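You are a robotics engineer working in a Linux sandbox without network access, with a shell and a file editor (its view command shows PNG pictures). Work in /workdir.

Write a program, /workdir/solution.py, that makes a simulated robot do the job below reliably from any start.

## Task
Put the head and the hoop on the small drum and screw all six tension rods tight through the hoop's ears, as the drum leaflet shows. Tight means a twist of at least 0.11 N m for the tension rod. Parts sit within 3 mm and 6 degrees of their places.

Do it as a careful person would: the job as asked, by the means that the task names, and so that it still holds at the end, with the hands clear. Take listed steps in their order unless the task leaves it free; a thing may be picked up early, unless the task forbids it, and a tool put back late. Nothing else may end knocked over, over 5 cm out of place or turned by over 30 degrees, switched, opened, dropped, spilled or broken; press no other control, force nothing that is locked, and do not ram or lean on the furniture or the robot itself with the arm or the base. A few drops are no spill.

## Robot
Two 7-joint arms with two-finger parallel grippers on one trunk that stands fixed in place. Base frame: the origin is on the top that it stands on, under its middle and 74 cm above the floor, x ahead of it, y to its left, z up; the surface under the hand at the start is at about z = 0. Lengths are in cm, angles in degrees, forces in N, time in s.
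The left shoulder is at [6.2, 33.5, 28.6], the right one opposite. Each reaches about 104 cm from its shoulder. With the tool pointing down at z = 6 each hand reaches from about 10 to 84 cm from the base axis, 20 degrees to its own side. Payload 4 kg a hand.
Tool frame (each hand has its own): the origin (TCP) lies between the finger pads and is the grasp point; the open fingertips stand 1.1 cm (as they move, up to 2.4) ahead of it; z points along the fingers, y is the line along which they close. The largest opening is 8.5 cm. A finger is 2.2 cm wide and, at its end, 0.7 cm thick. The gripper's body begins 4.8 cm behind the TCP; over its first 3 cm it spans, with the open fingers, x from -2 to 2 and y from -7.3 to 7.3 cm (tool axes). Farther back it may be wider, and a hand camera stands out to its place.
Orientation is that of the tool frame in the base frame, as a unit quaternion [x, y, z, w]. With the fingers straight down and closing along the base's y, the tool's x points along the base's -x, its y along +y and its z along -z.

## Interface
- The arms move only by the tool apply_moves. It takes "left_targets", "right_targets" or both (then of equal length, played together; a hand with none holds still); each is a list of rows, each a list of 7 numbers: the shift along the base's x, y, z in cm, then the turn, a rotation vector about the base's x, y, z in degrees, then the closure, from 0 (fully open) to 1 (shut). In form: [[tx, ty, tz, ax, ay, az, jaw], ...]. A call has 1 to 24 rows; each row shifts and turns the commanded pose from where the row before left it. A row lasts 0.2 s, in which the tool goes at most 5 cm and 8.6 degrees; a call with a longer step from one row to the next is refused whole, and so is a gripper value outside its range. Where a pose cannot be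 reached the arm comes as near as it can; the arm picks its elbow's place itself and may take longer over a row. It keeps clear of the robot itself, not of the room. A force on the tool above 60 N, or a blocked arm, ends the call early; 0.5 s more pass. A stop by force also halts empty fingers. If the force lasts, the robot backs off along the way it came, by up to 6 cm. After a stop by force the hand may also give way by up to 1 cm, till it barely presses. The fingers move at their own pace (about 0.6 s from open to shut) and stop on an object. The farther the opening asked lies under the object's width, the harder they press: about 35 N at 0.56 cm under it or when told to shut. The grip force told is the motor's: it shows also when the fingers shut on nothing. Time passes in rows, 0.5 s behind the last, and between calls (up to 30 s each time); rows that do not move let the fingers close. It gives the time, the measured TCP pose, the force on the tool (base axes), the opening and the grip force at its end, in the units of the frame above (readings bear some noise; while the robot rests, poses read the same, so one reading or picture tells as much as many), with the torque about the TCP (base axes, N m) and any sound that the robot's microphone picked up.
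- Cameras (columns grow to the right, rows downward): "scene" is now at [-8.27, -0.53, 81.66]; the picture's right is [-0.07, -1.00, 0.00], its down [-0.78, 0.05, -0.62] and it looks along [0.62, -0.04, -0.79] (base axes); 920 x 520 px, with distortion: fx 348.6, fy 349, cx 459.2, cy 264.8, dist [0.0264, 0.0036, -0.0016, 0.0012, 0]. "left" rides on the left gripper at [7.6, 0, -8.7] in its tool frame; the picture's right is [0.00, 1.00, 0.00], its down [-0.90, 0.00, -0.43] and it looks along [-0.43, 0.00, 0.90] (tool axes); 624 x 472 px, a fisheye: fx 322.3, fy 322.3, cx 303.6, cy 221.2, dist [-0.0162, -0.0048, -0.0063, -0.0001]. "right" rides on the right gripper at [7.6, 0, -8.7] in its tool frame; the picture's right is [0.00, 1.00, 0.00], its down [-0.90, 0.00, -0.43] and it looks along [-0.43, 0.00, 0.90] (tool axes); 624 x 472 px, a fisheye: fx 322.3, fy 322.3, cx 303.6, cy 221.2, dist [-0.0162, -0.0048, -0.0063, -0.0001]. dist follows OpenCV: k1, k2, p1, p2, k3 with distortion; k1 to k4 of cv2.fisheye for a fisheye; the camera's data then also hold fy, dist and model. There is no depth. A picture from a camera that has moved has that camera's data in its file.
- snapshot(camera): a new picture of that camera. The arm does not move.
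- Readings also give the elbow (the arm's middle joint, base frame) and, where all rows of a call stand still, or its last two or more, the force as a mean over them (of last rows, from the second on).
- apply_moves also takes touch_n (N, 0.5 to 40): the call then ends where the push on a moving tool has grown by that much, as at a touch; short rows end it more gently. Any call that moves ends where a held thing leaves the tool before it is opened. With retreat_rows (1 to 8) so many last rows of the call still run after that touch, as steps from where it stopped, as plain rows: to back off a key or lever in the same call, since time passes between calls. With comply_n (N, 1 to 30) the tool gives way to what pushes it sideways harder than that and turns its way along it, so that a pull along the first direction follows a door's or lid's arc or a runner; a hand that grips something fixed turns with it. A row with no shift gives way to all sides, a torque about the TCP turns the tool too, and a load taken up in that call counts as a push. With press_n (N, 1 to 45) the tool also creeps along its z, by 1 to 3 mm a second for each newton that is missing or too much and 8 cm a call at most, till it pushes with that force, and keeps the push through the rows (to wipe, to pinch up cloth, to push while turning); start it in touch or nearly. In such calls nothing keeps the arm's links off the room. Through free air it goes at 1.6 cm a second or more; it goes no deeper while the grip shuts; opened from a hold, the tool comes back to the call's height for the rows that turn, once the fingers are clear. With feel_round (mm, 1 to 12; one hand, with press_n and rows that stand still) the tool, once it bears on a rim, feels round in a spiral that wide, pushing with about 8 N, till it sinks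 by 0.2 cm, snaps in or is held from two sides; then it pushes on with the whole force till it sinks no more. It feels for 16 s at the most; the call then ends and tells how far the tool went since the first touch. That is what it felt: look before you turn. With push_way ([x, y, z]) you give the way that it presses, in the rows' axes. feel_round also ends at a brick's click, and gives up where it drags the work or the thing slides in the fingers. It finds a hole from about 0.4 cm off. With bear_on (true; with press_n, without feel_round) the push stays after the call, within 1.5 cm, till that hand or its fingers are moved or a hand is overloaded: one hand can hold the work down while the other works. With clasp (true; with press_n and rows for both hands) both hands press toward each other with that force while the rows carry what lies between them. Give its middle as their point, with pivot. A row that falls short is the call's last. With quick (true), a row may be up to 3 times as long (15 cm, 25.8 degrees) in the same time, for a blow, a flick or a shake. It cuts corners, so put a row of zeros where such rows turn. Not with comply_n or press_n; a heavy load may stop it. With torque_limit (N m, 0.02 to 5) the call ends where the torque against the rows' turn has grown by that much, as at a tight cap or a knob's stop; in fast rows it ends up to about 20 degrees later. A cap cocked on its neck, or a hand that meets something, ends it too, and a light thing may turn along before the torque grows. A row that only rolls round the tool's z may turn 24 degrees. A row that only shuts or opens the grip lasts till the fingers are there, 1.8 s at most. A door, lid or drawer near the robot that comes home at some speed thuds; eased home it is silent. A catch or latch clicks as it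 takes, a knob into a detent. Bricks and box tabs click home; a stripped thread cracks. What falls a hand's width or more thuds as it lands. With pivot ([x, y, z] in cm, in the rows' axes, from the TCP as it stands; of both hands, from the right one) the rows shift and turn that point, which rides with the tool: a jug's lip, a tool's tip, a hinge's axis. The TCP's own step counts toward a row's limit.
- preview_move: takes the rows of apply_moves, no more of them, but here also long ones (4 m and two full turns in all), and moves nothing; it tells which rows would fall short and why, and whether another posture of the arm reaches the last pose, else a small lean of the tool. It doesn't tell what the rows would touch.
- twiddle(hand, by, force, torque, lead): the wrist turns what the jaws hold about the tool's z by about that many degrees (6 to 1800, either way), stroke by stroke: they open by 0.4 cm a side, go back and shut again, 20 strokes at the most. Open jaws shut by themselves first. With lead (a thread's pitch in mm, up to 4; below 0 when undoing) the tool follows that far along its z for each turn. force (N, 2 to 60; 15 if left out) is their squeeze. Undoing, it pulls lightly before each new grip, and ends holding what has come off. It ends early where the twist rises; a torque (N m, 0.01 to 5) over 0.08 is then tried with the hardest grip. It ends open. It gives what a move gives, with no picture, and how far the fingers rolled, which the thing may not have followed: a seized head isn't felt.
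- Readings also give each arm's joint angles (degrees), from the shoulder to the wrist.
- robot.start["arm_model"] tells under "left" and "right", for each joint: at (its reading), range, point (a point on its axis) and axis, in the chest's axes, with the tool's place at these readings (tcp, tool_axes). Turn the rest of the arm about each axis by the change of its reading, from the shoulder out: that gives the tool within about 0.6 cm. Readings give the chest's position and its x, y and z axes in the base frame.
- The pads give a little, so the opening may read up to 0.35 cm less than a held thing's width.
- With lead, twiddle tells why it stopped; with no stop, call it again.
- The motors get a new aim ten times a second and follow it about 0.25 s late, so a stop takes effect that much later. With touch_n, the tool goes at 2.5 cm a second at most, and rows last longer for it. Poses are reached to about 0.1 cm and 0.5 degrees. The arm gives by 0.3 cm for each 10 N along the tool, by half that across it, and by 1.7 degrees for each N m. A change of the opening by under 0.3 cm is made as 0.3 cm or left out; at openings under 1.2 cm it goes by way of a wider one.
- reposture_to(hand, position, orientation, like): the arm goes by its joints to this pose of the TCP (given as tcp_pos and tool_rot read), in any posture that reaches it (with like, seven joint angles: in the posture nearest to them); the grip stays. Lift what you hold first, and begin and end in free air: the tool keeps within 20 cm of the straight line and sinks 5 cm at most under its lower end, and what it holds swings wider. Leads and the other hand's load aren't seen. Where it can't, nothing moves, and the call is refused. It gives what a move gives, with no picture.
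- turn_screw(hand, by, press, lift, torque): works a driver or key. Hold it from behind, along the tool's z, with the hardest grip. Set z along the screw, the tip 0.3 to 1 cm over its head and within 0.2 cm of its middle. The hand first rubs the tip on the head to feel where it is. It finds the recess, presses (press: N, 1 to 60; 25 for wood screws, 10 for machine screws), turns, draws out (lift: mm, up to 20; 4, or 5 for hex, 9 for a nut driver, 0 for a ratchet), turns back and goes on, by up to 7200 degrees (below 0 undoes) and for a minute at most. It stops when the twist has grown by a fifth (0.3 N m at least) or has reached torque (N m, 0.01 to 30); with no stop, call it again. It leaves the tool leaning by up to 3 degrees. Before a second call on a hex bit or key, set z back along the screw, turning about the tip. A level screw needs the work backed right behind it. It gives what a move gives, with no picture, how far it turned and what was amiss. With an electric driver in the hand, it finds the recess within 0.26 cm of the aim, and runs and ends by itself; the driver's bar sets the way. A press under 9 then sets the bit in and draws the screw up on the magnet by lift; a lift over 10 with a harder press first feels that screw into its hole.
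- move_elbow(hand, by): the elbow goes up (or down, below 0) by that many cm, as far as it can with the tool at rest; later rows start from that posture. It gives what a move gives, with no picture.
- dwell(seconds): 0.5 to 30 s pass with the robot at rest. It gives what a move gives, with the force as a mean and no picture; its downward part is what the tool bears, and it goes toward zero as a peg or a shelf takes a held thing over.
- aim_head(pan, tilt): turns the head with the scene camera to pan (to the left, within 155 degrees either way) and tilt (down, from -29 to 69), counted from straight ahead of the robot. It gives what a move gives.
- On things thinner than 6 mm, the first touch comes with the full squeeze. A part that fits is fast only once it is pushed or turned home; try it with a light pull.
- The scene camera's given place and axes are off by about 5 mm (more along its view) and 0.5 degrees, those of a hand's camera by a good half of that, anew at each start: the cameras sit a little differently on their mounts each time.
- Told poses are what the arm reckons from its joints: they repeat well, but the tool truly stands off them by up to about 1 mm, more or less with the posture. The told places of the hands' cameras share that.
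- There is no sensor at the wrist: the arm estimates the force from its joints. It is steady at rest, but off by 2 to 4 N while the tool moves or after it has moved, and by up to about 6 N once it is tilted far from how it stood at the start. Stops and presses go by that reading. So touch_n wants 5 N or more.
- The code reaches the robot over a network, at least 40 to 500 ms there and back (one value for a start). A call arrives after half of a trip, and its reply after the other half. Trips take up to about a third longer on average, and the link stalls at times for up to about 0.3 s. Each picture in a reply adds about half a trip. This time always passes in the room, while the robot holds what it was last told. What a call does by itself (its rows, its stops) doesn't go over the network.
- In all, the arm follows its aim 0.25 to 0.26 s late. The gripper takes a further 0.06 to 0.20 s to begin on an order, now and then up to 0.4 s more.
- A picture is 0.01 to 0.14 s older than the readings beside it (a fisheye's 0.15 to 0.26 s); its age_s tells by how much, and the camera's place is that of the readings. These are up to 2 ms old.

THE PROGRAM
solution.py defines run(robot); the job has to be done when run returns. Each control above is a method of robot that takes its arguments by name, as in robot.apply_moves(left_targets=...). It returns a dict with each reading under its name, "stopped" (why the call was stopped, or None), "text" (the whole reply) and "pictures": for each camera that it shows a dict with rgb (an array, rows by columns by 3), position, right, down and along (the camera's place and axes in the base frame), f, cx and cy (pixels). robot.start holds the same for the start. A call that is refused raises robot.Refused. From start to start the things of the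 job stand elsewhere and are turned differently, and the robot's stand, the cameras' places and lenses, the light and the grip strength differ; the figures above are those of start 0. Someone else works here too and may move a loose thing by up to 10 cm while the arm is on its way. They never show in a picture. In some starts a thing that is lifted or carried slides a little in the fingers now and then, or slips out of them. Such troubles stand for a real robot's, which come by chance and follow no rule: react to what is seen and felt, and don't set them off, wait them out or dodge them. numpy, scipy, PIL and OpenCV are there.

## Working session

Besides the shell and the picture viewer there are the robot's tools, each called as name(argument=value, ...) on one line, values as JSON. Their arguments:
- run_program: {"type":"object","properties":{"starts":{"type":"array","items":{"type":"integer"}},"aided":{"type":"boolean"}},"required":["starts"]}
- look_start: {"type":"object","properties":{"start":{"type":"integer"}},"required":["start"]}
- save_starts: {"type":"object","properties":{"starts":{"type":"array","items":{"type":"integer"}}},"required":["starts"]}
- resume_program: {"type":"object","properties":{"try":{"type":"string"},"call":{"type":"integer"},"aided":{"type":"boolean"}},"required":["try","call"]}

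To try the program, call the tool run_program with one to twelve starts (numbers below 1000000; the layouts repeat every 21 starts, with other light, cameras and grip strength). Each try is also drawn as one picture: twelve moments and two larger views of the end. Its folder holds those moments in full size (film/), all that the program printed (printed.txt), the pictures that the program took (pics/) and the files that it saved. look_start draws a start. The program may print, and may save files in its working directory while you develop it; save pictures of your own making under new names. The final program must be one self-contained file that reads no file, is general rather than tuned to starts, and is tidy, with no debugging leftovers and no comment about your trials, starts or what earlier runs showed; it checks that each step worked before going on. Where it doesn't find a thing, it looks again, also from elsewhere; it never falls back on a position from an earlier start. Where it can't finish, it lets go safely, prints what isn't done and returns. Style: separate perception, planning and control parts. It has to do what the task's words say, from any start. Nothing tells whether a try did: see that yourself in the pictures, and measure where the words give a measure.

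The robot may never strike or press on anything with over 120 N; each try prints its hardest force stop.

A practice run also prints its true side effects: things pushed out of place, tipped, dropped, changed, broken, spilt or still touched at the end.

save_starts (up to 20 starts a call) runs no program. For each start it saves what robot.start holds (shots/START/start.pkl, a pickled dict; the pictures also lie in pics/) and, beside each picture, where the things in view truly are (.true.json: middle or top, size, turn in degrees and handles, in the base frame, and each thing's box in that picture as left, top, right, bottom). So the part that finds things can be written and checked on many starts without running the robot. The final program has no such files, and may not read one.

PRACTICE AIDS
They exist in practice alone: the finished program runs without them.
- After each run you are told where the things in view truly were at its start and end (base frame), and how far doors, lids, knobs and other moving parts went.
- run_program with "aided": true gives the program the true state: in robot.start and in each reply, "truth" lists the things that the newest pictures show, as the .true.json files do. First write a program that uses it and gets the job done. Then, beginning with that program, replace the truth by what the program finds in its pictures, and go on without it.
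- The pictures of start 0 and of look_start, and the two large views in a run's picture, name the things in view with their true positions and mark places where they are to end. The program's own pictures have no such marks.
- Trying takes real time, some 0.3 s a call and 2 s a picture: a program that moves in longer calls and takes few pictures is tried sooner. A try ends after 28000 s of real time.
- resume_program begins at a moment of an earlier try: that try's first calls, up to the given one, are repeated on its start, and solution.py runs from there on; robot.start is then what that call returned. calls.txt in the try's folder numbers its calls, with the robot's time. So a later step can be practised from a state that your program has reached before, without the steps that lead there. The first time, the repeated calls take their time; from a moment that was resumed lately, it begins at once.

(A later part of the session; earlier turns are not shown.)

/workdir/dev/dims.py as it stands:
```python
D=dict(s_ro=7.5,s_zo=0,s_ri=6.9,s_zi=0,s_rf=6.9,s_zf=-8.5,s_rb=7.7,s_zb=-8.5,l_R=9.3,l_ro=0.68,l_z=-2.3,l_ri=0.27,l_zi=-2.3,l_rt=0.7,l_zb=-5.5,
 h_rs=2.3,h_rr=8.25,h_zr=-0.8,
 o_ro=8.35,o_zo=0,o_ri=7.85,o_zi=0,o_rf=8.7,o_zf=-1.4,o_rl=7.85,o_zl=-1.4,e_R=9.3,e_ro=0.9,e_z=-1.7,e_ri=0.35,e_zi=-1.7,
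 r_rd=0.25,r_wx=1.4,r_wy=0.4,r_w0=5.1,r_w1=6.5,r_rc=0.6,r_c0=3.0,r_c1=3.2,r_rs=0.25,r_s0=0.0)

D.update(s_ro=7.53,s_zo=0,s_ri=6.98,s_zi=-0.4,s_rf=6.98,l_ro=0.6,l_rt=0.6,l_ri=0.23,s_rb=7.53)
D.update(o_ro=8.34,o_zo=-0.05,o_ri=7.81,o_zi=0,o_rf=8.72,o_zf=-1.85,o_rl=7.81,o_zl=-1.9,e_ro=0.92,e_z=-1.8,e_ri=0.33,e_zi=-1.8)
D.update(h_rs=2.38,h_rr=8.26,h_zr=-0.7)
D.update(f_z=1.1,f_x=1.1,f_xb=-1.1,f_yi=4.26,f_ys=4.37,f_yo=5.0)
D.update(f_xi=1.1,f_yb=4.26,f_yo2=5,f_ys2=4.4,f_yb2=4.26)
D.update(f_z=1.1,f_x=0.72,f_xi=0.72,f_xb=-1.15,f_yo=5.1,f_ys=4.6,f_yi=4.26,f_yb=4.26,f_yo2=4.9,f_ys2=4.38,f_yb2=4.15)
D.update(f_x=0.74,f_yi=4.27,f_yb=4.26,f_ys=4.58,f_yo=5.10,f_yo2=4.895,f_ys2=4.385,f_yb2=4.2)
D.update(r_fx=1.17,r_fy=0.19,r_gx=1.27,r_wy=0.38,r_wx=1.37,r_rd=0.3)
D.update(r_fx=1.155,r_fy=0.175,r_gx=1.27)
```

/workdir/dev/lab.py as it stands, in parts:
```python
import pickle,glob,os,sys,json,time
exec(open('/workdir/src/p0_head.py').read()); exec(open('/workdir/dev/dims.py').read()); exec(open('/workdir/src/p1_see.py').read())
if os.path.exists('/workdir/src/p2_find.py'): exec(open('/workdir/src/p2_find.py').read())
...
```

```bash
cd /workdir; grep -h " in left\| in right" runs/014_start3/log.txt runs/014_start5/log.txt | cut -c1-170; grep -h STOP runs/014_start*/log.txt | sed 's/[0-9.]\+/N/g' | sort | uniq -c; grep -h " stroke " runs/014_start3/log.txt | cut -c1-150; grep -h "pinch\|hoopon\| on \|squeeze" runs/014_start3/log.txt | cut -c1-150; grep -h "placed" runs/014_start*/log.txt | head -40 | cut -c1-100
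```

```text
t 109.3 in left aim [49.94 17.78 14.12] 239.6 pos [49.94, 17.78, 14.12] F [3.5, -0.9, 2.4] T [0.15, 0.58, 0.32] w 0.8 J [21.0, 31.2, 3.0, 97.2, -1.9, 51.7, -76.9] E [26.6
t 147.6 in right aim [49.97 -0.69 14.12] -239.6 pos [49.97, -0.69, 14.12] F [0.4, 2.1, 0.4] T [0.02, 0.13, -0.01] w 0.8 J [48.8, 41.3, 22.1, 80.1, -16.0, 61.7, -83.6] E [
t 181.7 in left aim [58.1  12.83 13.99] 210.0 pos [58.1, 12.83, 13.99] F [1.5, -1.0, 2.6] T [0.32, 0.21, 0.24] w 0.8 J [16.3, 42.4, -8.7, 76.3, 6.7, 61.6, -55.9] E [33.29
t 218.9 in right aim [41.95  3.57 14.06] -240.5 pos [41.95, 3.57, 14.06] F [0.3, 1.2, 0.7] T [-0.16, 0.05, -0.13] w 0.8 J [58.5, 37.5, 21.7, 87.4, -15.4, 58.1, -93.2] E [
t 253.1 in left aim [41.79 12.86 14.02] 240.0 pos [41.79, 12.86, 14.02] F [1.9, -2.1, 3.4] T [0.29, 0.27, 0.32] w 0.8 J [25.7, 25.8, -5.0, 107.4, 3.3, 47.0, -92.5] E [22.
t 291.6 in right aim [57.96  3.59 14.07] -209.9 pos [57.96, 3.59, 14.07] F [0.1, 3.6, 0.8] T [-0.14, -0.01, -0.16] w 0.8 J [42.2, 52.8, 17.6, 55.1, -14.5, 73.7, -57.1] E 
t 127.6 in left aim [49.97 17.82 14.14] 240.0 pos [49.97, 17.82, 14.14] F [-0.3, -1.2, -1.3] T [0.02, 0.06, 0.23] w 0.81 J [20.6, 31.1, 2.4, 97.2, -1.4, 51.6, -77.6] E [2
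t 170.4 in right aim [49.96 -0.72 13.96] -239.7 pos [49.96, -0.72, 13.96] F [0.8, -0.3, 0.9] T [0.07, -0.01, 0.23] w 0.81 J [48.2, 41.0, 21.4, 80.7, -16.1, 60.8, -83.6] E
t 209.3 in left aim [58.07 13.16 14.01] 209.8 pos [58.07, 13.16, 14.01] F [-0.9, -0.5, -0.2] T [-0.06, -0.14, 0.15] w 0.81 J [16.2, 42.3, -8.4, 76.5, 6.5, 61.6, -55.3] E 
t 251.7 in right aim [41.96  3.72 14.02] -239.7 pos [41.96, 3.72, 14.02] F [0.5, -2.0, 0.4] T [0.37, 0.0, 0.2] w 0.81 J [58.9, 37.7, 21.9, 87.2, -15.2, 58.1, -92.9] E [19
t 291.6 in left aim [41.79 13.33 14.05] 240.1 pos [41.79, 13.33, 14.05] F [-1.3, 0.5, 0.1] T [-0.13, -0.05, 0.1] w 0.81 J [24.9, 25.5, -5.1, 108.1, 3.0, 46.3, -91.6] E [2
t 335.0 in right aim [57.8   3.9  14.01] -211.2 pos [57.8, 3.9, 14.01] F [0.6, 0.4, 0.3] T [0.15, -0.16, 0.03] w 0.81 J [42.6, 53.1, 18.0, 54.6, -14.8, 74.1, -58.6] E [31
     35 STOP stopped in row N (left hand): the force on the tool changed by as much as was asked; the commanded pose now lies on the row's line, as far along as the tool got
     36 STOP stopped in row N (right hand): the force on the tool changed by as much as was asked; the commanded pose now lies on the row's line, as far along as the tool got
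      3 STOP stopped in row N (right hand): the torque grew by the amount asked; the commanded pose is now the measured one
t 114.3 stroke left aim [50.   17.8  14.12] 60.0 pos [50.09, 17.86, 14.08] F [1.5, -0.5, -2.6] T [0.35, 0.41, 0.27] w 0.8 J [-8.6, 39.5, -44.5, 95.7, 
   MOVED stroke tension rod [50.0, 17.8, 10.2] -> [50.0, 17.8, 10.1] 60.0 0
t 123.5 stroke left aim [50.   17.8  14.12] 60.0 pos [50.07, 17.84, 14.09] F [2.6, 0.4, 1.7] T [0.08, 0.39, 0.28] w 0.8 J [-8.6, 39.3, -44.3, 95.8, 31
t 150.4 stroke right aim [50.   -0.8  14.12] -280.0 pos [50.02, -0.72, 14.1] F [-0.7, 6.3, 0.5] T [-0.35, 0.15, -0.09] w 0.8 J [53.6, 42.6, 31.8, 80.5
   MOVED stroke tension rod [50.0, -0.8, 10.2] -> [50.0, -0.8, 10.2] 80.0 0
t 160.0 stroke right aim [50.   -0.8  14.12] -280.0 pos [50.08, -0.89, 14.0] F [1.5, 4.2, 0.4] T [0.0, -0.04, -0.11] w 0.8 J [53.3, 42.6, 31.7, 80.8, 
t 186.3 stroke left aim [58.05 12.85 13.99] 50.0 pos [58.05, 12.93, 13.95] F [5.4, -1.9, 0.7] T [0.38, 0.65, 0.25] w 0.8 J [-2.0, 50.6, -46.7, 75.4, 3
   MOVED stroke tension rod [58.1, 12.8, 10.2] -> [58.0, 12.9, 10.1] 50.0 0
t 195.6 stroke left aim [58.05 12.85 13.99] 50.0 pos [58.14, 12.97, 13.95] F [4.9, 0.7, -0.7] T [0.33, 0.53, 0.24] w 0.8 J [-2.2, 51.1, -47.5, 75.1, 3
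t 221.6 stroke right aim [41.95  3.65 14.06] -280.0 pos [41.95, 3.55, 14.04] F [-0.7, 0.9, 0.5] T [-0.26, -0.07, 0.02] w 0.8 J [64.3, 38.8, 31.7, 88.1
   MOVED stroke tension rod [41.9, 3.5, 10.2] -> [41.9, 3.5, 10.2] 80.0 0
t 230.8 stroke right aim [41.95  3.65 14.06] -280.0 pos [41.94, 3.58, 14.02] F [-1.4, 0.2, -0.4] T [0.1, -0.06, -0.1] w 0.8 J [64.5, 38.8, 32.0, 88.3,
t 257.9 stroke left aim [41.85 12.85 14.02] 60.0 pos [41.85, 12.91, 14.0] F [0.2, -2.5, 1.0] T [0.21, 0.51, 0.25] w 0.8 J [-5.5, 36.3, -52.1, 106.3, 3
   MOVED stroke tension rod [41.8, 12.9, 10.2] -> [41.8, 12.9, 10.1] 60.0 0
t 267.2 stroke left aim [41.85 12.85 14.02] 60.0 pos [41.85, 12.89, 14.01] F [1.9, -3.2, -0.6] T [0.44, 0.62, 0.3] w 0.8 J [-5.7, 36.7, -52.8, 106.3, 
t 294.6 stroke right aim [57.95  3.65 14.07] -280.0 pos [58.0, 3.56, 14.05] F [0.3, 3.6, 0.6] T [-0.07, 0.11, -0.17] w 0.8 J [47.6, 54.5, 31.7, 55.3, 
   MOVED stroke tension rod [58.0, 3.5, 10.2] -> [58.0, 3.5, 10.2] 80.0 0
t 303.9 stroke right aim [57.95  3.65 14.07] -280.0 pos [58.01, 3.53, 13.96] F [-0.4, 1.6, 0.5] T [-0.33, -0.01, -0.16] w 0.8 J [47.5, 54.4, 31.8, 55.
t 47.9 squeeze left aim [47.   -8.11  4.22] 90.0 pos [46.96, -7.93, 4.26] F [1.5, 3.6, 0.0] T [-0.05, 0.34, 0.13] w 5.04 J [20.0, 50.7, -27.2, 92.3, 9
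t 47.9 squeeze right aim [ 47.   -25.89   4.22] -90.0 pos [47.01, -26.12, 4.2] F [-0.3, -4.8, -0.7] T [0.21, 0.1, -0.01] w 5.04 J [-22.8, 42.6, -25.4,
t 62.1 on left aim [50.   17.39  8.72] 90.0 pos [50.03, 17.51, 8.83] F [1.7, 4.8, 2.5] T [-0.02, 0.43, 0.24] w 5.04 J [-18.3, 42.6, -37.3, 104.6, 7.3,
t 62.1 on right aim [50.   -0.39  8.72] -90.0 pos [49.99, -0.56, 8.75] F [-0.7, -3.4, -1.4] T [0.16, -0.02, -0.11] w 5.04 J [12.7, 42.9, -21.7, 95.2, 
t 76.8 pinch left aim [39.  34.   4.4] 90.0 pos [38.94, 33.96, 4.5] F [2.4, -1.3, 0.9] T [0.21, 0.33, 0.23] w 0.32 J [-17.8, 33.0, -21.1, 127.2, 27.9,
t 86.3 hoopon left aim [42.   8.5 12.4] 90.0 pos [41.94, 8.51, 12.51] F [3.3, -2.2, 0.1] T [0.38, 0.51, 0.24] w 0.32 J [13.0, 33.4, -30.9, 103.6, 21.8
   MOVED hoopon drum hoop [50.0, 8.5, 11.1] -> [50.0, 8.5, 10.1] 90.0 0
STOP stopped in row 13 (left hand): the force on the tool changed by as much as was asked; the commanded pose now lies on the row's line, as far along
STOP stopped in row 13 (right hand): the force on the tool changed by as much as was asked; the commanded pose now lies on the row's line, as far alon
STOP stopped in row 14 (left hand): the force on the tool changed by as much as was asked; the commanded pose now lies on the row's line, as far along
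STOP stopped in row 13 (right hand): the force on the tool changed by as much as was asked; the commanded pose now lies on the row's line, as far alon
STOP stopped in row 14 (left hand): the force on the tool changed by as much as was asked; the commanded pose now lies on the row's line, as far along
STOP stopped in row 14 (right hand): the force on the tool changed by as much as was asked; the commanded pose now lies on the row's line, as far alon
placed head [45.0, -6.5, 9.0] 90.0 0
placed shell [45.0, -6.5, 5.3] 90.0 0
placed hoop [44.9, -6.4, 10.1] 90.0 0
placed head [45.0, -6.5, 9.0] 90.0 0
placed shell [45.0, -6.5, 5.3] 90.0 0
placed head [50.0, -1.5, 9.0] 89.0 0
placed shell [50.0, -1.5, 5.3] 90.0 0
placed hoop [50.0, -1.5, 10.1] 90.0 0
placed head [50.0, -1.5, 9.0] 89.0 0
placed shell [50.0, -1.5, 5.3] 90.0 0
placed head [49.9, -1.5, 9.0] 90.0 0
placed shell [50.0, -1.5, 5.3] 90.0 0
placed hoop [49.9, -1.5, 10.1] 90.0 0
placed head [49.9, -1.5, 9.0] 90.0 0
placed shell [50.0, -1.5, 5.3] 90.0 0
placed head [49.9, -1.5, 9.0] 90.0 0
placed shell [50.0, -1.5, 5.3] 90.0 0
placed hoop [49.9, -1.5, 10.1] 90.0 0
placed head [49.9, -1.5, 9.0] 90.0 0
placed shell [50.0, -1.5, 5.3] 90.0 0
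placed head [50.0, -11.5, 9.0] 90.0 0
placed shell [50.0, -11.5, 5.3] 90.0 0
placed hoop [50.1, -11.5, 10.1] 90.0 0
placed head [50.0, -11.5, 9.0] 90.0 0
placed shell [50.0, -11.5, 5.3] 90.0 0
placed head [50.0, -1.5, 9.0] 90.0 0
placed shell [50.0, -1.5, 5.3] 90.0 0
placed hoop [50.0, -1.5, 10.1] 90.0 0
placed head [50.0, -1.5, 9.0] 90.0 0
placed shell [50.0, -1.5, 5.3] 90.0 0
placed head [50.0, -6.5, 9.0] 90.0 0
placed shell [50.0, -6.5, 5.3] 90.0 0
placed hoop [50.1, -6.5, 10.1] 90.0 0
placed head [50.0, -6.5, 9.0] 90.0 0
placed shell [50.0, -6.5, 5.3] 90.0 0
placed head [49.9, 8.5, 9.0] 90.0 0
placed shell [50.0, 8.5, 5.3] 90.0 0
placed hoop [50.0, 8.5, 10.1] 90.0 0
placed head [49.9, 8.5, 9.0] 90.0 0
placed shell [50.0, 8.5, 5.3] 90.0 0
```

View /workdir/dev/leaf.png

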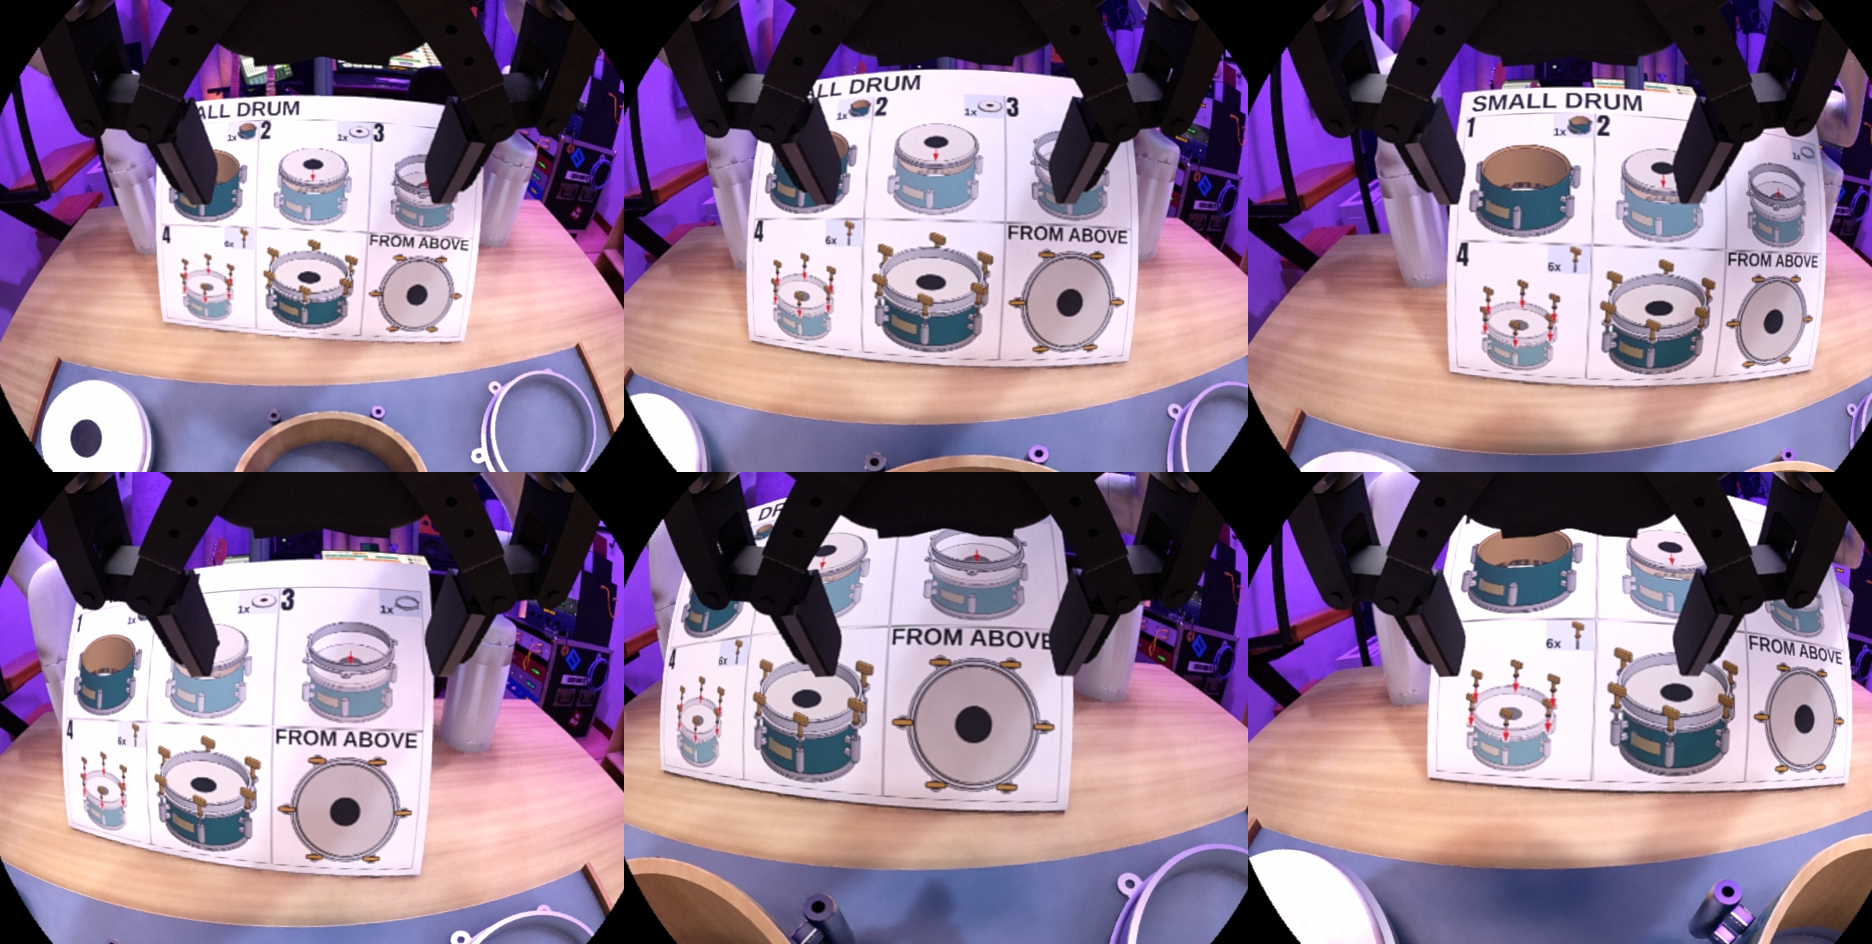

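```bash
cd /workdir; mkdir -p src/old; cp src/p*.py dev/dims.py dev/lab.py src/old/
cat > src/p0_head.py <<'E'
"""Assembles a small drum: head, hoop and six tension rods screwed tight.

Lengths are in cm and angles in degrees, in the robot's base frame. The file has
three parts: perception (edge models of the parts, fitted to the pictures of the
hand cameras), planning (where the hands go) and control (the moves and the job).
"""
from dataclasses import dataclass, replace

import cv2
import numpy as np
from scipy.optimize import least_squares
from scipy.spatial.transform import Rotation

SIDES = ("left", "right")
SIGN = {"left": 1.0, "right": -1.0}
UP = np.array([0.0, 0.0, 1.0])
OPEN = 8.5

# A hand's camera in its tool frame: the place, and the picture's right, down and along.
CAMERA_PLACE = np.array([7.6, 0.0, -8.7])
CAMERA_AXES = np.array([[0.0, 1.0, 0.0], [-0.9026, 0.0, -0.4305], [-0.4305, 0.0, 0.9026]])
MOUNT_SCATTER = np.array([0.25, 0.25, 0.4, 0.4, 0.4, 0.4])

# Sizes of the parts and the heights at which they rest.
FELT_Z = 1.0
RIM_Z = 9.5                 # top of the shell
LUG_RADIUS = 9.3            # circle of the lugs and of the hoop's ears
LUG_TOP_Z = 7.2
LUG_MOUTH_Z = 6.9           # where a rod's tip meets the thread
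HEAD_RADIUS = 8.26
HEAD_HEIGHT = 1.4
HEAD_STAND_Z = 5.2          # top of the head on its stand
HEAD_SEATED_Z = 9.7
HOOP_WALL_RADIUS = 8.0
HOOP_HEIGHT = 2.1
HOOP_SEATED_Z = 11.1
EAR_Z = 9.3                 # top of an ear of the seated hoop
ROD_LENGTH = 6.5
RACK_TOP_Z = 4.4
ROD_RACKED_Z = 1.4          # tip of a rod that stands in its rack
ROD_SEATED_Z = 6.3
THREAD_TURN = 6 * 360.0     # from the lug's mouth to the seat


def unit(angle):
    """The level unit vector at this angle from the x axis."""
    return np.array([np.cos(np.radians(angle)), np.sin(np.radians(angle)), 0.0])


def bearing(vector):
    return float(np.degrees(np.arctan2(vector[1], vector[0])))


def wrap(angle, period=360.0):
    return (angle + period / 2) % period - period / 2


def at_height(point, z):
    return np.array([point[0], point[1], z], float)


def gap(a, b):
    """The level distance between two points."""
    return float(np.hypot(a[0] - b[0], a[1] - b[1]))


def fingertip(opening):
    """How far the fingertips stand ahead of the TCP at this opening."""
    return 2.4 - 0.018 * opening ** 2
E
cat > src/p1_see.py <<'E'


# ---------------------------------------------------------------- perception: pictures

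def grain_of(rgb, clear):
    """Edge direction at each pixel as a doubled-angle vector, of length near 1 at clear edges."""
    tone = np.sqrt(rgb + 12.0)
    gx = cv2.Sobel(tone, cv2.CV_32F, 1, 0, scale=0.125)
    gy = cv2.Sobel(tone, cv2.CV_32F, 0, 1, scale=0.125)
    xx, yy, xy = (gx * gx).sum(-1), (gy * gy).sum(-1), (gx * gy).sum(-1)
    scale = (xx + yy + 0.35 ** 2) ** -0.85 * clear
    return np.dstack([(xx - yy) * scale, 2 * xy * scale])


def sample(image, pixels):
    flat = np.asarray(pixels, np.float32).reshape(-1, pixels.shape[-2], 2)
    return cv2.remap(image, flat, None, cv2.INTER_LINEAR).reshape(pixels.shape[:-1] + image.shape[2:])


class View:
    """A picture of a hand's fisheye camera, with the pose of that hand.

    mount is the camera's mounting error (shift and turn in its own axes); calibration
    sets it in place. With an opening, the fingers are masked out.
    """

    def __init__(self, picture, side, tcp, mount, opening=None):
        self.side, self.tcp, self.mount = side, np.array(tcp, float), mount
        self.rgb = cv2.GaussianBlur(np.asarray(picture["rgb"], np.float32), (0, 0), 0.6)
        self.told_axes = np.array([picture["right"], picture["down"], picture["along"]], float)
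        self.tool = Rotation.from_matrix(self.told_axes.T @ CAMERA_AXES)
        self.told_place = self.tcp + self.tool.apply(CAMERA_PLACE)
        self.focal = np.array([picture["f"], picture.get("fy", picture["f"])], float)
        self.middle = np.array([picture["cx"], picture["cy"]], float)
        self.bend = [*np.array(picture["dist"], float)[3::-1], 1.0]
        self.clear = self._clear_pixels(opening)
        self.grain = grain_of(self.rgb, self.clear)

    @property
    def place(self):
        return self.told_place + self.mount[:3] @ self.told_axes

    def _axes(self, mount):
        return Rotation.from_rotvec(mount[3:], degrees=True).as_matrix() @ self.told_axes

    def project(self, points, mount=None):
        mount = self.mount if mount is None else mount
        local = (points - self.told_place - mount[:3] @ self.told_axes) @ self._axes(mount).T
        radius = np.hypot(local[..., 0], local[..., 1]) + 1e-9
        theta = np.minimum(np.arctan2(radius, local[..., 2]), 1.4)
        bent = theta * np.polyval(self.bend, theta * theta)
        return self.middle + self.focal * local[..., :2] * (bent / radius)[..., None]

    def on_level(self, pixel, z):
        """Where the ray through this pixel meets the level z."""
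        flat = (np.asarray(pixel, float) - self.middle) / self.focal
        theta = bent = np.linalg.norm(flat) + 1e-9
        for _ in range(6):
            theta = bent / np.polyval(self.bend, min(theta, 1.4) ** 2)
        ray = np.append(np.sin(theta) * flat / bent, np.cos(theta)) @ self._axes(self.mount)
        return self.place + ray * (z - self.place[2]) / min(ray[2], -0.05)

    def _clear_pixels(self, opening):
        """1 where neither the gripper nor the edge of the lens is in the way."""
        clear = np.zeros(self.rgb.shape[:2], np.float32)
        cv2.circle(clear, tuple(int(c) for c in self.middle), int(self.focal[0]), 1.0, -1)
        clear[:3] = clear[-3:] = clear[:, :3] = clear[:, -3:] = 0
        if opening is not None:
            half, tip = opening / 2, fingertip(opening) + 0.05
            finger = np.array([[0.95, half - 0.05, tip], [0.95, half + 0.95, tip], [1.3, half + 1.6, tip - 1.2],
                               [1.6, half + 2.4, tip - 4.2], [2.1, 7.6, -4.0], [2.1, 7.6, -8.0], [2.1, 0, -8.0],
                               [2.1, 0, -4.0], [-1.1, half - 0.15, tip - 3.7], [-1.1, half - 0.05, tip]])
            for mirror in (1, -1):
                outline = self.project(self.tcp + self.tool.apply(finger * [1, mirror, 1]))
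                cv2.fillPoly(clear, [np.round(outline).astype(np.int32)], 0.0)
        return clear

    def trace(self, points, tangents):
        """Pixels of edge points given in the base frame, and the edges' normals in the picture."""
        pixels = self.project(points)
        along = self.project(points + 0.02 * tangents) - pixels
        along /= np.linalg.norm(along, axis=-1, keepdims=True) + 1e-12
        return pixels, along[..., ::-1] * [1, -1]

    def agreement(self, points, tangents):
        """For each edge point, how well the picture shows an edge of the right direction there."""
        pixels, normals = self.trace(points, tangents)
        grain, nx, ny = sample(self.grain, pixels), normals[..., 0], normals[..., 1]
        return grain[..., 0] * (nx * nx - ny * ny) + grain[..., 1] * 2 * nx * ny

    def edge_offsets(self, pixels, normals, reach):
        """Distance along each normal to the likeliest edge in the picture, and that edge's contrast."""
        steps = np.arange(-reach * 2.5 - 1, reach * 2.5 + 1.01, 0.5)
        line = pixels[:, None] + steps[None, :, None] * normals[:, None]
        along = normals[:, None, ::-1] * [1, -1]
        profile = sum(sample(self.rgb, line + k * along) for k in (-0.8, 0, 0.8)) / 3
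        slope = np.linalg.norm(profile[:, 2:] - profile[:, :-2], axis=-1)
        before, here, after = slope[:, :-2], slope[:, 1:-1], slope[:, 2:]
        places = steps[2:-2]
        merit = np.sqrt(here) * np.exp(-0.5 * (places / reach) ** 2) * (here >= before) * (here >= after)
        best = (np.arange(len(pixels)), merit.argmax(1))
        bend = np.minimum(before[best] + after[best] - 2 * here[best], -1e-6)
        offsets = places[best[1]] + 0.25 * np.clip((before[best] - after[best]) / bend, -1, 1)
        return offsets, here[best] * (merit[best] > 0)


# ---------------------------------------------------------------- perception: models of the parts

class Shape:
    """A part's edges in its own frame, and the upright tubes with which it hides other edges."""

    def __init__(self, radius=0.0, proof=()):
        self.radius = radius    # of the circle at the part's top
        self.proof = proof      # groups of edges, each of which must be found where it is in view
        self.points, self.tangents, self.tags = np.zeros((0, 3)), np.zeros((0, 3)), np.zeros(0, object)
        self.tubes, self.lumps = [], []

    def _add(self, tag, points, tangents):
        self.points = np.vstack([self.points, points])
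        self.tangents = np.vstack([self.tangents, tangents])
        self.tags = np.append(self.tags, [tag] * len(points))

    def circle(self, tag, radius, z, centre=(0, 0, 0), arc=(0, 360)):
        angles = np.linspace(*arc, int(max(18, radius * 16)), endpoint=False)
        spokes = np.array([unit(angle) for angle in angles])
        self._add(tag, centre + radius * spokes + z * UP, np.cross(UP, spokes))

    def line(self, tag, start, end):
        span = np.subtract(end, start)
        shares = np.linspace(0.1, 0.9, int(max(8, 6 * np.linalg.norm(span))))
        self._add(tag, start + shares[:, None] * span, [span] * len(shares))

    def tube(self, inner, outer, bottom, top, centre=(0, 0, 0)):
        self.tubes.append((centre[0], centre[1], inner, outer, bottom, top))

    def lump(self, tag, corners):
        """A convex piece whose outline is an edge; it hides the lumps that are added after it."""
        self.lumps.append((tag, np.array(corners, float)))

    def hides(self, points, eye):
        hidden = np.zeros(len(points), bool)
        ray = eye - points
        rise = np.where(np.abs(ray[:, 2]) < 1e-6, 1e-6, ray[:, 2])
        for x, y, inner, outer, bottom, top in self.tubes:
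            ends = np.clip((np.array([[bottom + 0.02], [top - 0.02]]) - points[:, 2]) / rise, 0, 1)
            a, b = points[:, :2] - (x, y) + ends[..., None] * ray[:, :2]
            span = b - a
            share = np.clip(-(a * span).sum(1) / ((span * span).sum(1) + 1e-9), 0, 1)
            nearest = np.linalg.norm(a + share[:, None] * span, axis=1)
            farthest = np.maximum(np.linalg.norm(a, axis=1), np.linalg.norm(b, axis=1))
            hidden |= (ends[0] != ends[1]) & (nearest < outer - 0.005) & (farthest > inner + 0.005)
        return hidden


def cylinder(radius, bottom, top, centre=(0, 0, 0)):
    return [centre + radius * unit(angle) + z * UP for angle in range(0, 360, 15) for z in (bottom, top)]


def finger_shape():
    """The pads of the fully open fingers, in the tool frame."""
    shape = Shape(proof=[("pad",)])
    corners = np.array([[0.855, 5.10, 1.08], [0.855, 4.58, 1.08], [0.835, 4.27, 1.08], [-1.035, 4.26, 1.08],
                        [1.115, 4.895, -2.62], [1.115, 4.385, -2.62], [-0.985, 4.2, -1.52]])
    for mirror in (1, -1):
        for start, end in ((0, 1), (2, 3), (0, 4), (1, 5), (3, 6)):
            shape.line("pad", corners[start] * [1, mirror, 1], corners[end] * [1, mirror, 1])
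    return shape


def shell_shape():
    """Origin at the middle of the rim; lugs at 0, 60, ... degrees."""
    shape, lug_top = Shape(7.25, [("rim",), ("lug", "bore")]), LUG_TOP_Z - RIM_Z
    shape.circle("rim", 7.53, 0)
    shape.circle("rim", 6.98, -0.4)
    shape.tube(6.98, 7.53, FELT_Z - RIM_Z, -0.4)
    for angle in range(0, 360, 60):
        centre = LUG_RADIUS * unit(angle)
        shape.circle("lug", 0.6, lug_top, centre)
        shape.circle("bore", 0.23, lug_top, centre)
        shape.lump("tube", cylinder(0.6, lug_top - 3.2, lug_top, centre))
    return shape


def head_shape():
    """Origin at the middle of the spot."""
    shape = Shape(2.38, [("spot",), ("ring",)])
    shape.circle("spot", 2.38, 0)
    shape.circle("ring", HEAD_RADIUS, -0.7)
    shape.tube(0, 7.7, -0.7, 0)
    shape.tube(0, HEAD_RADIUS, -HEAD_HEIGHT, -0.7)
    return shape


def hoop_shape():
    """Origin at the middle of the top; ears at 0, 60, ... degrees."""
    shape, ear_top = Shape(8.05, [("top", "flange"), ("ear", "eye")]), EAR_Z - HOOP_SEATED_Z
    shape.circle("top", 8.34, -0.05)
    shape.circle("top", 7.81, 0)
    shape.tube(7.81, 8.34, -0.25, -0.05)
    shape.tube(7.81, 8.1, ear_top, -0.25)
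    shape.tube(7.81, 8.72, -HOOP_HEIGHT, ear_top - 0.05)
    for angle in range(0, 360, 60):
        centre = LUG_RADIUS * unit(angle)
        shape.circle("ear", 0.92, ear_top, centre, (angle - 104, angle + 116))
        shape.circle("eye", 0.33, ear_top, centre)
        shape.tube(0.33, 0.92, -HOOP_HEIGHT, ear_top, centre)
        for start in range(angle + 8, angle + 52, 4):
            shape.circle("flange", 8.72, ear_top - 0.05, arc=(start, start + 4))
    return shape


def rod_shape():
    """Origin at the tip; the wing lies along x."""
    shape = Shape(proof=[("wing", "facet", "end", "collar", "shank")])
    for sign in (1, -1):
        shape.line("facet", (-1.155, sign * 0.175, ROD_LENGTH), (1.155, sign * 0.175, ROD_LENGTH))
        for x, z in ((1.155, ROD_LENGTH), (1.27, ROD_LENGTH - 0.05)):
            shape.line("end", (sign * x, -0.2, z), (sign * x, 0.2, z))
    ball = [0.3 * (np.cos(np.radians(rise)) * unit(angle) + np.sin(np.radians(rise)) * UP)
            for angle in range(0, 360, 45) for rise in (-90, -45, 0, 45, 90)]
    core = [(x, y, z) for x in (-1.07, 1.07) for y in (-0.08, 0.08) for z in (5.4, 6.2)]
    shape.lump("wing", [np.add(corner, spoke) for corner in core for spoke in ball])
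    shape.lump("collar", cylinder(0.6, 3.0, 3.2))
    shape.lump("shank", cylinder(0.25, 0.0, 3.0))
    return shape


def slab_shape():
    """A wide block that hides whatever is below its origin."""
    shape = Shape()
    shape.tube(0, 500, -20, 0)
    return shape


FINGERS, SHELL, HEAD, HOOP, ROD, SLAB = (
    finger_shape(), shell_shape(), head_shape(), hoop_shape(), rod_shape(), slab_shape())


class Part:
    """A shape at a pose: x, y, z, then a turn about z and leans about x and y, after its rest attitude."""

    def __init__(self, shape, place, yaw=0.0, rest=np.eye(3)):
        self.shape, self.rest = shape, rest
        self.pose = np.array([*place, yaw, 0.0, 0.0], float)
        self.match = {}         # tag: (edge points in view, edge points found) in the last fit

    @property
    def place(self):
        return self.pose[:3].copy()

    @property
    def yaw(self):
        return float(self.pose[3])

    @property
    def lean(self):
        return float(np.degrees(np.arccos(np.clip(self.axes()[2, 2], -1, 1))))

    def copy(self):
        twin = Part(self.shape, self.place, rest=self.rest)
        twin.pose, twin.match = self.pose.copy(), dict(self.match)
        return twin

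    def axes(self, pose=None):
        pose = self.pose if pose is None else pose
        return Rotation.from_euler("zxy", pose[..., 3:], degrees=True).as_matrix() @ self.rest

    def to_base(self, points, pose=None):
        pose = self.pose if pose is None else pose
        return points @ self.axes(pose).T + pose[:3]

    def to_own(self, points):
        return (points - self.pose[:3]) @ self.axes()

    def in_view(self, *tags):
        return sum(self.match.get(tag, (0, 0))[0] for tag in tags or self.match)

    def found(self, *tags):
        """The share of the edge points in view, of these tags or of all, that the last fit found."""
        return sum(self.match.get(tag, (0, 0))[1] for tag in tags or self.match) / max(self.in_view(*tags), 1)

    def is_seen(self, share=0.45):
        groups = [tags for tags in self.shape.proof if self.in_view(*tags) >= 15]
        return bool(groups) and all(self.found(*tags) >= share for tags in groups)

    def outlines(self, view):
        """Each lump's outline as a ring of its corners, in the part's frame and in the picture."""
        for tag, corners in self.shape.lumps:
            pixels = view.project(self.to_base(corners)).astype(np.float32)
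            ring = cv2.convexHull(pixels, returnPoints=False)[:, 0]
            yield tag, corners[ring], pixels[ring]

    def edges(self, view, scene=()):
        """The edge points that this view shows, in the part's frame, with their tangents and tags."""
        points, tangents, tags = [self.shape.points], [self.shape.tangents], [self.shape.tags]
        rods = np.zeros(view.clear.shape, np.float32)
        for other in scene:
            for _, _, pixels in other.outlines(view) if other.shape is ROD else ():
                cv2.fillConvexPoly(rods, np.round(pixels).astype(np.int32), 1.0)
        rods = cv2.dilate(rods, np.ones((3, 3)))
        cover = rods.copy()
        for tag, corners, pixels in self.outlines(view):
            closed = np.vstack([corners, corners[:1]])
            walk = np.append(0, np.cumsum(np.linalg.norm(np.roll(pixels, -1, 0) - pixels, axis=1) + 1e-3))
            marks = np.arange(0, walk[-1], 2.0 if self.shape is ROD else 3.0)
            here, there = (np.stack([np.interp((marks + d) % walk[-1], walk, c) for c in closed.T], 1) for d in (0, 0.7))
            free = sample(cover, view.project(self.to_base(here))) < 0.01
            points.append(here[free])
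            tangents.append((there - here)[free])
            tags.append(np.full(free.sum(), tag, object))
            cv2.fillConvexPoly(cover, np.round(pixels).astype(np.int32), 1.0)
        points, tangents, tags = np.vstack(points), np.vstack(tangents), np.concatenate(tags)
        in_base = self.to_base(points)
        shown = sample(view.clear - rods, view.project(in_base)) > 0.99
        for other in (self, *scene):
            shown &= ~other.shape.hides(other.to_own(in_base), other.to_own(view.place))
        tangents = tangents / (np.linalg.norm(tangents, axis=1, keepdims=True) + 1e-9)
        return points[shown], tangents[shown], tags[shown]


RACK_TOP = Part(SLAB, (RACK_TOP_Z - 0.1) * UP)
E
cat > src/p2_find.py <<'E'


# ---------------------------------------------------------------- perception: fitting and finding

def grid(half_widths, steps):
    """Pose changes on a grid."""
    lines = [np.arange(-round(half / step), round(half / step) + 1) * step for half, step in zip(half_widths, steps)]
    return np.stack([m.ravel() for m in np.meshgrid(*lines)], 1)


def search(view, part, changes, scene):
    """Moves the part by the one of these pose changes that suits the picture best."""
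    points, tangents, _ = part.edges(view, scene)
    if len(points):
        chosen, scores = slice(None, None, 1 + len(points) // 160), []
        for poses in np.array_split(part.pose + changes, 1 + len(changes) // 2000):
            turned = part.axes(poses).transpose(0, 2, 1)
            scores += [view.agreement(points[chosen] @ turned + poses[:, None, :3], tangents[chosen] @ turned).sum(1)]
        part.pose = part.pose + changes[np.concatenate(scores).argmax()]


def refine(view, part, first, spread, scene):
    """Draws the part's edges onto the picture's, while the spread ties its pose to the first guess."""
    nudges = np.diag([0.01, 0.01, 0.01, 0.05, 0.05, 0.05])
    part.match = {}
    for reaches in ((2.5, 2.0, 1.5), (1.2, 1.0, 1.0)):
        points, tangents, tags = part.edges(view, scene)
        if not len(points):
            return
        for reach in reaches:
            pixels, normals = view.trace(part.to_base(points), tangents @ part.axes().T)
            offsets, contrast = view.edge_offsets(pixels, normals, reach)
            slopes = np.zeros((len(points), 6))
            for k in np.flatnonzero(spread):
                moved = view.project(part.to_base(points, part.pose + nudges[k]))
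                slopes[:, k] = ((moved - pixels) * normals).sum(1) / nudges[k, k] * spread[k]
            weights = np.clip(contrast / 25, 0, 1) / (1 + (offsets / (0.6 * reach)) ** 2) ** 2
            drift = (part.pose - first) / np.maximum(spread, 1e-9)
            normal = np.eye(6) + slopes.T @ (slopes * weights[:, None])
            part.pose += np.linalg.solve(normal, slopes.T @ (offsets * weights) - drift) * spread
    hit = (np.abs(offsets) < 0.9) & (contrast > 8)
    part.match = {tag: (int((tags == tag).sum()), int(hit[tags == tag].sum())) for tag in set(tags)}


def follow(view, guess, shift, rise=0.0, turn=0.0, lean=0.0, scene=()):
    """The part as this view shows it, within about so much of the guess."""
    part, spread = guess.copy(), np.array([shift, shift, rise, turn, lean, lean], float)
    sight = part.place - view.place
    pitch = 1.5 * np.linalg.norm(sight) / view.focal[0]
    steps = np.array([pitch, pitch, 0.25 if shift > rise / 4 else pitch, 5.0 if part.shape is ROD else 0.8, 1.5, 1.5])
    close = np.minimum(spread, steps) * [1, 1, 1, 0, 0, 0]
    for chosen in ([1, 1, 1, rise == 0, 0, 0], [0, 0, 0, 1, 0, 0], [0, 0, 0, 0, 1, 1]):
        if (spread * chosen).any():
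            changes = grid(np.where(chosen, spread, close), steps)
            if shift > rise / 4:
                changes[:, :2] += changes[:, 2:3] * sight[:2] / sight[2]
            search(view, part, changes, scene)
    refine(view, part, guess.pose, spread, scene)
    return part


def ring_places(view, radius, z, count=4):
    """The likeliest middles of a circle of this radius on the level z."""
    ticks = np.linspace(-48, 48, 481)
    points = np.dstack([*np.meshgrid(ticks, ticks), np.zeros((481, 481))]) + at_height(view.place, z)
    pixels = view.project(points)
    grain = grain_of(sample(view.rgb, pixels), cv2.erode(sample(view.clear, pixels), np.ones((3, 3))))
    x, y = np.meshgrid(*[ticks[np.abs(ticks) < radius + 1]] * 2)
    band, angle = np.exp(-0.5 * ((np.hypot(x, y) - radius) / 0.25) ** 2), 2 * np.arctan2(y, x)
    votes = sum(cv2.filter2D(grain[..., k], -1, band * wave(angle)) for k, wave in enumerate((np.cos, np.sin)))
    peaks = np.nonzero(votes == cv2.dilate(votes, np.ones((15, 15))))
    return points[peaks][np.argsort(-votes[peaks])[:count]]


def find_ring(view, shape, heights):
    """Looks all over the picture for a shell, head or hoop whose top is near one of these heights."""
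    for lean in (0.0, 9.0):
        for z in heights:
            for place in ring_places(view, shape.radius, z):
                part = follow(view, Part(shape, place), 0.6, 1.2, 30 * (shape is not HEAD), lean)
                part = follow(view, part, 0.3, 0.5, 2 * (shape is not HEAD), lean)
                whole = len(shape.points) * (0.6 if shape is HEAD else 0.4)
                if part.is_seen(0.62) and part.in_view() > whole and all(part.in_view(*t) >= 15 for t in shape.proof):
                    return part
    return None


def brass_spots(view):
    """The pixel at the middle of each small patch of brass."""
    red, green, blue = view.rgb.transpose(2, 0, 1)
    brass = np.clip((green - blue) / (red + 30), 0, None)
    brass = cv2.morphologyEx(brass, cv2.MORPH_TOPHAT, np.ones((25, 25))) * view.clear
    patches = cv2.morphologyEx((brass > 0.17).astype(np.uint8), cv2.MORPH_CLOSE, np.ones((3, 3)))
    _, _, sizes, middles = cv2.connectedComponentsWithStats(patches)
    return [middle for middle, size in zip(middles[1:], sizes[1:]) if size[4] >= 25 and max(size[2:4]) < 90]


def upright_rod(view, place, shift, scene=()):
    """The upright rod near this place of its tip, however its wing is turned."""
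    return max((follow(view, Part(ROD, place, yaw), shift, turn=22, scene=scene) for yaw in (-45, 0, 45, 90)),
               key=Part.found)


def find_racked_rods(view):
    rods = []
    for spot in brass_spots(view):
        place = at_height(view.on_level(spot, ROD_RACKED_Z + 5.4), ROD_RACKED_Z)
        if gap(place, view.place) < 20:
            rod = upright_rod(view, place, 0.6, [RACK_TOP])
            if rod.is_seen(0.55) and all(gap(rod.place, other.place) > 2 for other in rods):
                rods.append(rod)
    return rods


def find_fingers(view):
    return follow(view, Part(FINGERS, view.tcp, rest=view.tool.as_matrix()), 0.8, 1.25, 1.0, 0.5)


def calibrate(shells, fingers):
    """Finds the cameras' mounting errors. Gives the shell's true pose and the worst misfit in pixels.

    Both arguments list pairs of a view and the thing as it was fitted in that view alone.
    """
    mounts = {view.side: view.mount for view, _ in shells}
    marks, pads = SHELL.points[np.isin(SHELL.tags, ("rim", "bore"))][::9], FINGERS.points[::3]
    far = [(view, view.project(fit.to_base(marks))) for view, fit in shells]
    near = [(view, view.tcp + view.tool.apply(pads), view.project(fit.to_base(pads))) for view, fit in fingers]

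    def shell_of(numbers):
        return Part(SHELL, at_height(numbers, RIM_Z), numbers[2])

    def misfits(numbers):
        trial = dict(zip(mounts, numbers[3:].reshape(-1, 6)))
        in_base = shell_of(numbers).to_base(marks)
        return ([view.project(in_base, trial[view.side]) - seen for view, seen in far]
                + [view.project(points, trial[view.side]) - seen for view, points, seen in near])

    def cost(numbers):
        return np.append(np.vstack(misfits(numbers)) / 2.5, numbers[3:].reshape(-1, 6) / MOUNT_SCATTER)

    numbers = least_squares(cost, [*shells[0][1].pose[[0, 1, 3]], *np.zeros(6 * len(mounts))]).x
    worst = max(np.linalg.norm(errors, axis=1).mean() for errors in misfits(numbers))
    for mount, found in zip(mounts.values(), numbers[3:].reshape(-1, 6)):
        mount[:] = found
    return shell_of(numbers), worst
E
python3 - <<'E'
s=open('/workdir/src/p1_see.py').read()
s=s.replace('''        angles = np.linspace(*arc, int(max(18, radius * 16)), endpoint=False)
''','''        angles = np.arange(*arc, min(20.0, 22.5 / radius))
''')
s=s.replace('''        for start in range(angle + 8, angle + 52, 4):
            shape.circle("flange", 8.72, ear_top - 0.05, arc=(start, start + 4))
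''','''        shape.circle("flange", 8.72, ear_top - 0.05, arc=(angle + 8, angle + 53))
''').replace("(angle - 104, angle + 116)","(angle - 100, angle + 101)")
open('/workdir/src/p1_see.py','w').write(s)
E
cat > src/p3_plan.py <<'E'


# ---------------------------------------------------------------- planning

DOWN = Rotation.from_quat([0, 1, 0, 0])
SHOULDER = (6.2, 33.5)
CLEAR_Z = 21.6              # a hand at this height carries a rod over all that is on the tray
ROD_OPENING = 3.8
ROD_GRIP = 7.1              # from the TCP down to the tip of a held rod
STROKE_END = {"left": 75.0, "right": -285.0}


@dataclass(frozen=True)
class Pose:
    """An aim for a hand. With no lean or roll the fingers point down; the camera is at yaw + 180.

    The yaw is not wrapped: it stays within 0 to 290 for the left wrist and -290 to 0 for the right.
    """
    place: np.ndarray
    yaw: float
    lean: float = 0.0
    roll: float = 0.0
    opening: float = OPEN

    @property
    def angles(self):
        return np.array([self.yaw, self.lean, self.roll])

    @property
    def attitude(self):
        return Rotation.from_euler("ZYX", self.angles, degrees=True) * DOWN

    def at(self, z):
        return replace(self, place=at_height(self.place, z))

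    def shifted(self, shift):
        return replace(self, place=self.place + shift)

    def opened(self, opening):
        return replace(self, opening=opening)

    def moved_to(self, place, attitude):
        yaw, lean, roll = (attitude * DOWN.inv()).as_euler("ZYX", degrees=True)
        return Pose(np.array(place, float), self.yaw + wrap(yaw - self.yaw), lean, roll, self.opening)

    def toward(self, goal, share):
        angles = self.angles + share * (goal.angles - self.angles)
        return Pose(self.place + share * (goal.place - self.place), *angles, goal.opening)


def posture_for(side, pose):
    """Joint angles of the elbow-up posture in which the wrist has room to turn."""
    azimuth = -SIGN[side] * bearing(pose.place[:2] - [SHOULDER[0], SIGN[side] * SHOULDER[1]])
    return [azimuth, 28.0, 0.0, 78.0, 0.0, 75.0, 180.0 - azimuth - SIGN[side] * pose.yaw]


def survey_poses(side):
    """High places from which a hand's camera covers its half of the work top."""
    return [Pose(np.array([x, SIGN[side] * y, 33.0]), SIGN[side] * 180) for x, y in ((52, 20), (58, 34), (45, 16))]


def park_pose(side, drum):
    return Pose(at_height(drum.place, 29.0) + [3, SIGN[side] * 24, 0], SIGN[side] * 180)


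def look_pose(target, yaw, height, ahead=11.0, opening=OPEN):
    """The camera stands this high over the target and sees it `ahead` degrees off the vertical."""
    camera = target + height * (UP - unit(yaw) * np.tan(np.radians(ahead)))
    return Pose(camera + CAMERA_PLACE[0] * unit(yaw) + CAMERA_PLACE[2] * UP, yaw, opening=opening)


def carrying(pose, now, goal):
    """The pose that takes a held part from where it is now to the goal."""
    turn = Rotation.from_matrix(goal.axes() @ now.axes().T)
    return pose.moved_to(goal.place + turn.apply(pose.place - now.place), turn * pose.attitude)


def cross_axis(part):
    """The direction of the lug or ear that lies nearest to the left."""
    return 90.0 + wrap(part.yaw - 90.0, 60.0)


def cradle(top, axis, slack):
    """Both hands, leaning, with the sides of their fingers at the ring of a head that has its top here."""
    opening, poses = 5.0, {}
    reach = np.sqrt(HEAD_RADIUS ** 2 - (opening / 2) ** 2) + slack
    under = float(np.clip(top[2] - HEAD_HEIGHT - FELT_Z - 0.25, -0.25, 1.2))
    for side in SIDES:
        pose = Pose(np.zeros(3), axis - 90 + SIGN[side] * 90, lean=20.0, opening=opening)
        touch = top - HEAD_HEIGHT * UP + SIGN[side] * reach * unit(axis)
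        poses[side] = pose.shifted(touch - pose.attitude.apply([1.1, 0, 2.05 - under]))
    return poses


def hoop_pinch(side, hoop, shell):
    """Fingers astride the hoop's wall, midway between two ears, with the camera toward the drum."""
    axis = cross_axis(hoop)
    outward = axis + (90 if hoop.place[0] > shell.place[0] - 5.5 else -90)
    wall = hoop.to_base(HOOP_WALL_RADIUS * unit(outward - hoop.yaw))
    return Pose(wall + 1.3 * UP, axis - 90 + SIGN[side] * 90, opening=3.0)


def rod_pinch(side, rod, opening=3.0):
    """Fingers on the flat faces of an upright rod's wing."""
    return Pose(rod.place + ROD_GRIP * UP, SIGN[side] * 180 + wrap(rod.yaw, 180.0), opening=opening)


def rod_order(shell):
    """The lugs, as angles in the shell's frame, in crossing order; each with the hand on its side."""
    first = cross_axis(shell) - shell.yaw
    return [(SIDES[k % 2], first + turn) for k, turn in enumerate((0, 180, -60, 120, 60, 240))]


def on_lug_circle(part, angle, z):
    return at_height(part.to_base(LUG_RADIUS * unit(angle) - 2.0 * UP), z)


def insertion_yaw(side, shell):
    """The camera is outside of the drum, and the wings will end side by side as in the leaflet."""
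    return float(np.clip(cross_axis(shell) - 90 + SIGN[side] * 270, -285, 285))


def lug_look_pose(side, shell, angle):
    """A hand with a rod stands so that its camera sees the lug's mouth beside the ear."""
    yaw = insertion_yaw(side, shell)
    aside = unit(yaw + 90) * (1 if unit(yaw + 90) @ unit(shell.yaw + angle) > -0.3 else -1)
    return Pose(on_lug_circle(shell, angle, CLEAR_Z) - 4.5 * unit(yaw) + 6 * aside, yaw, opening=0.0)
E
```

```text
(no output)
```

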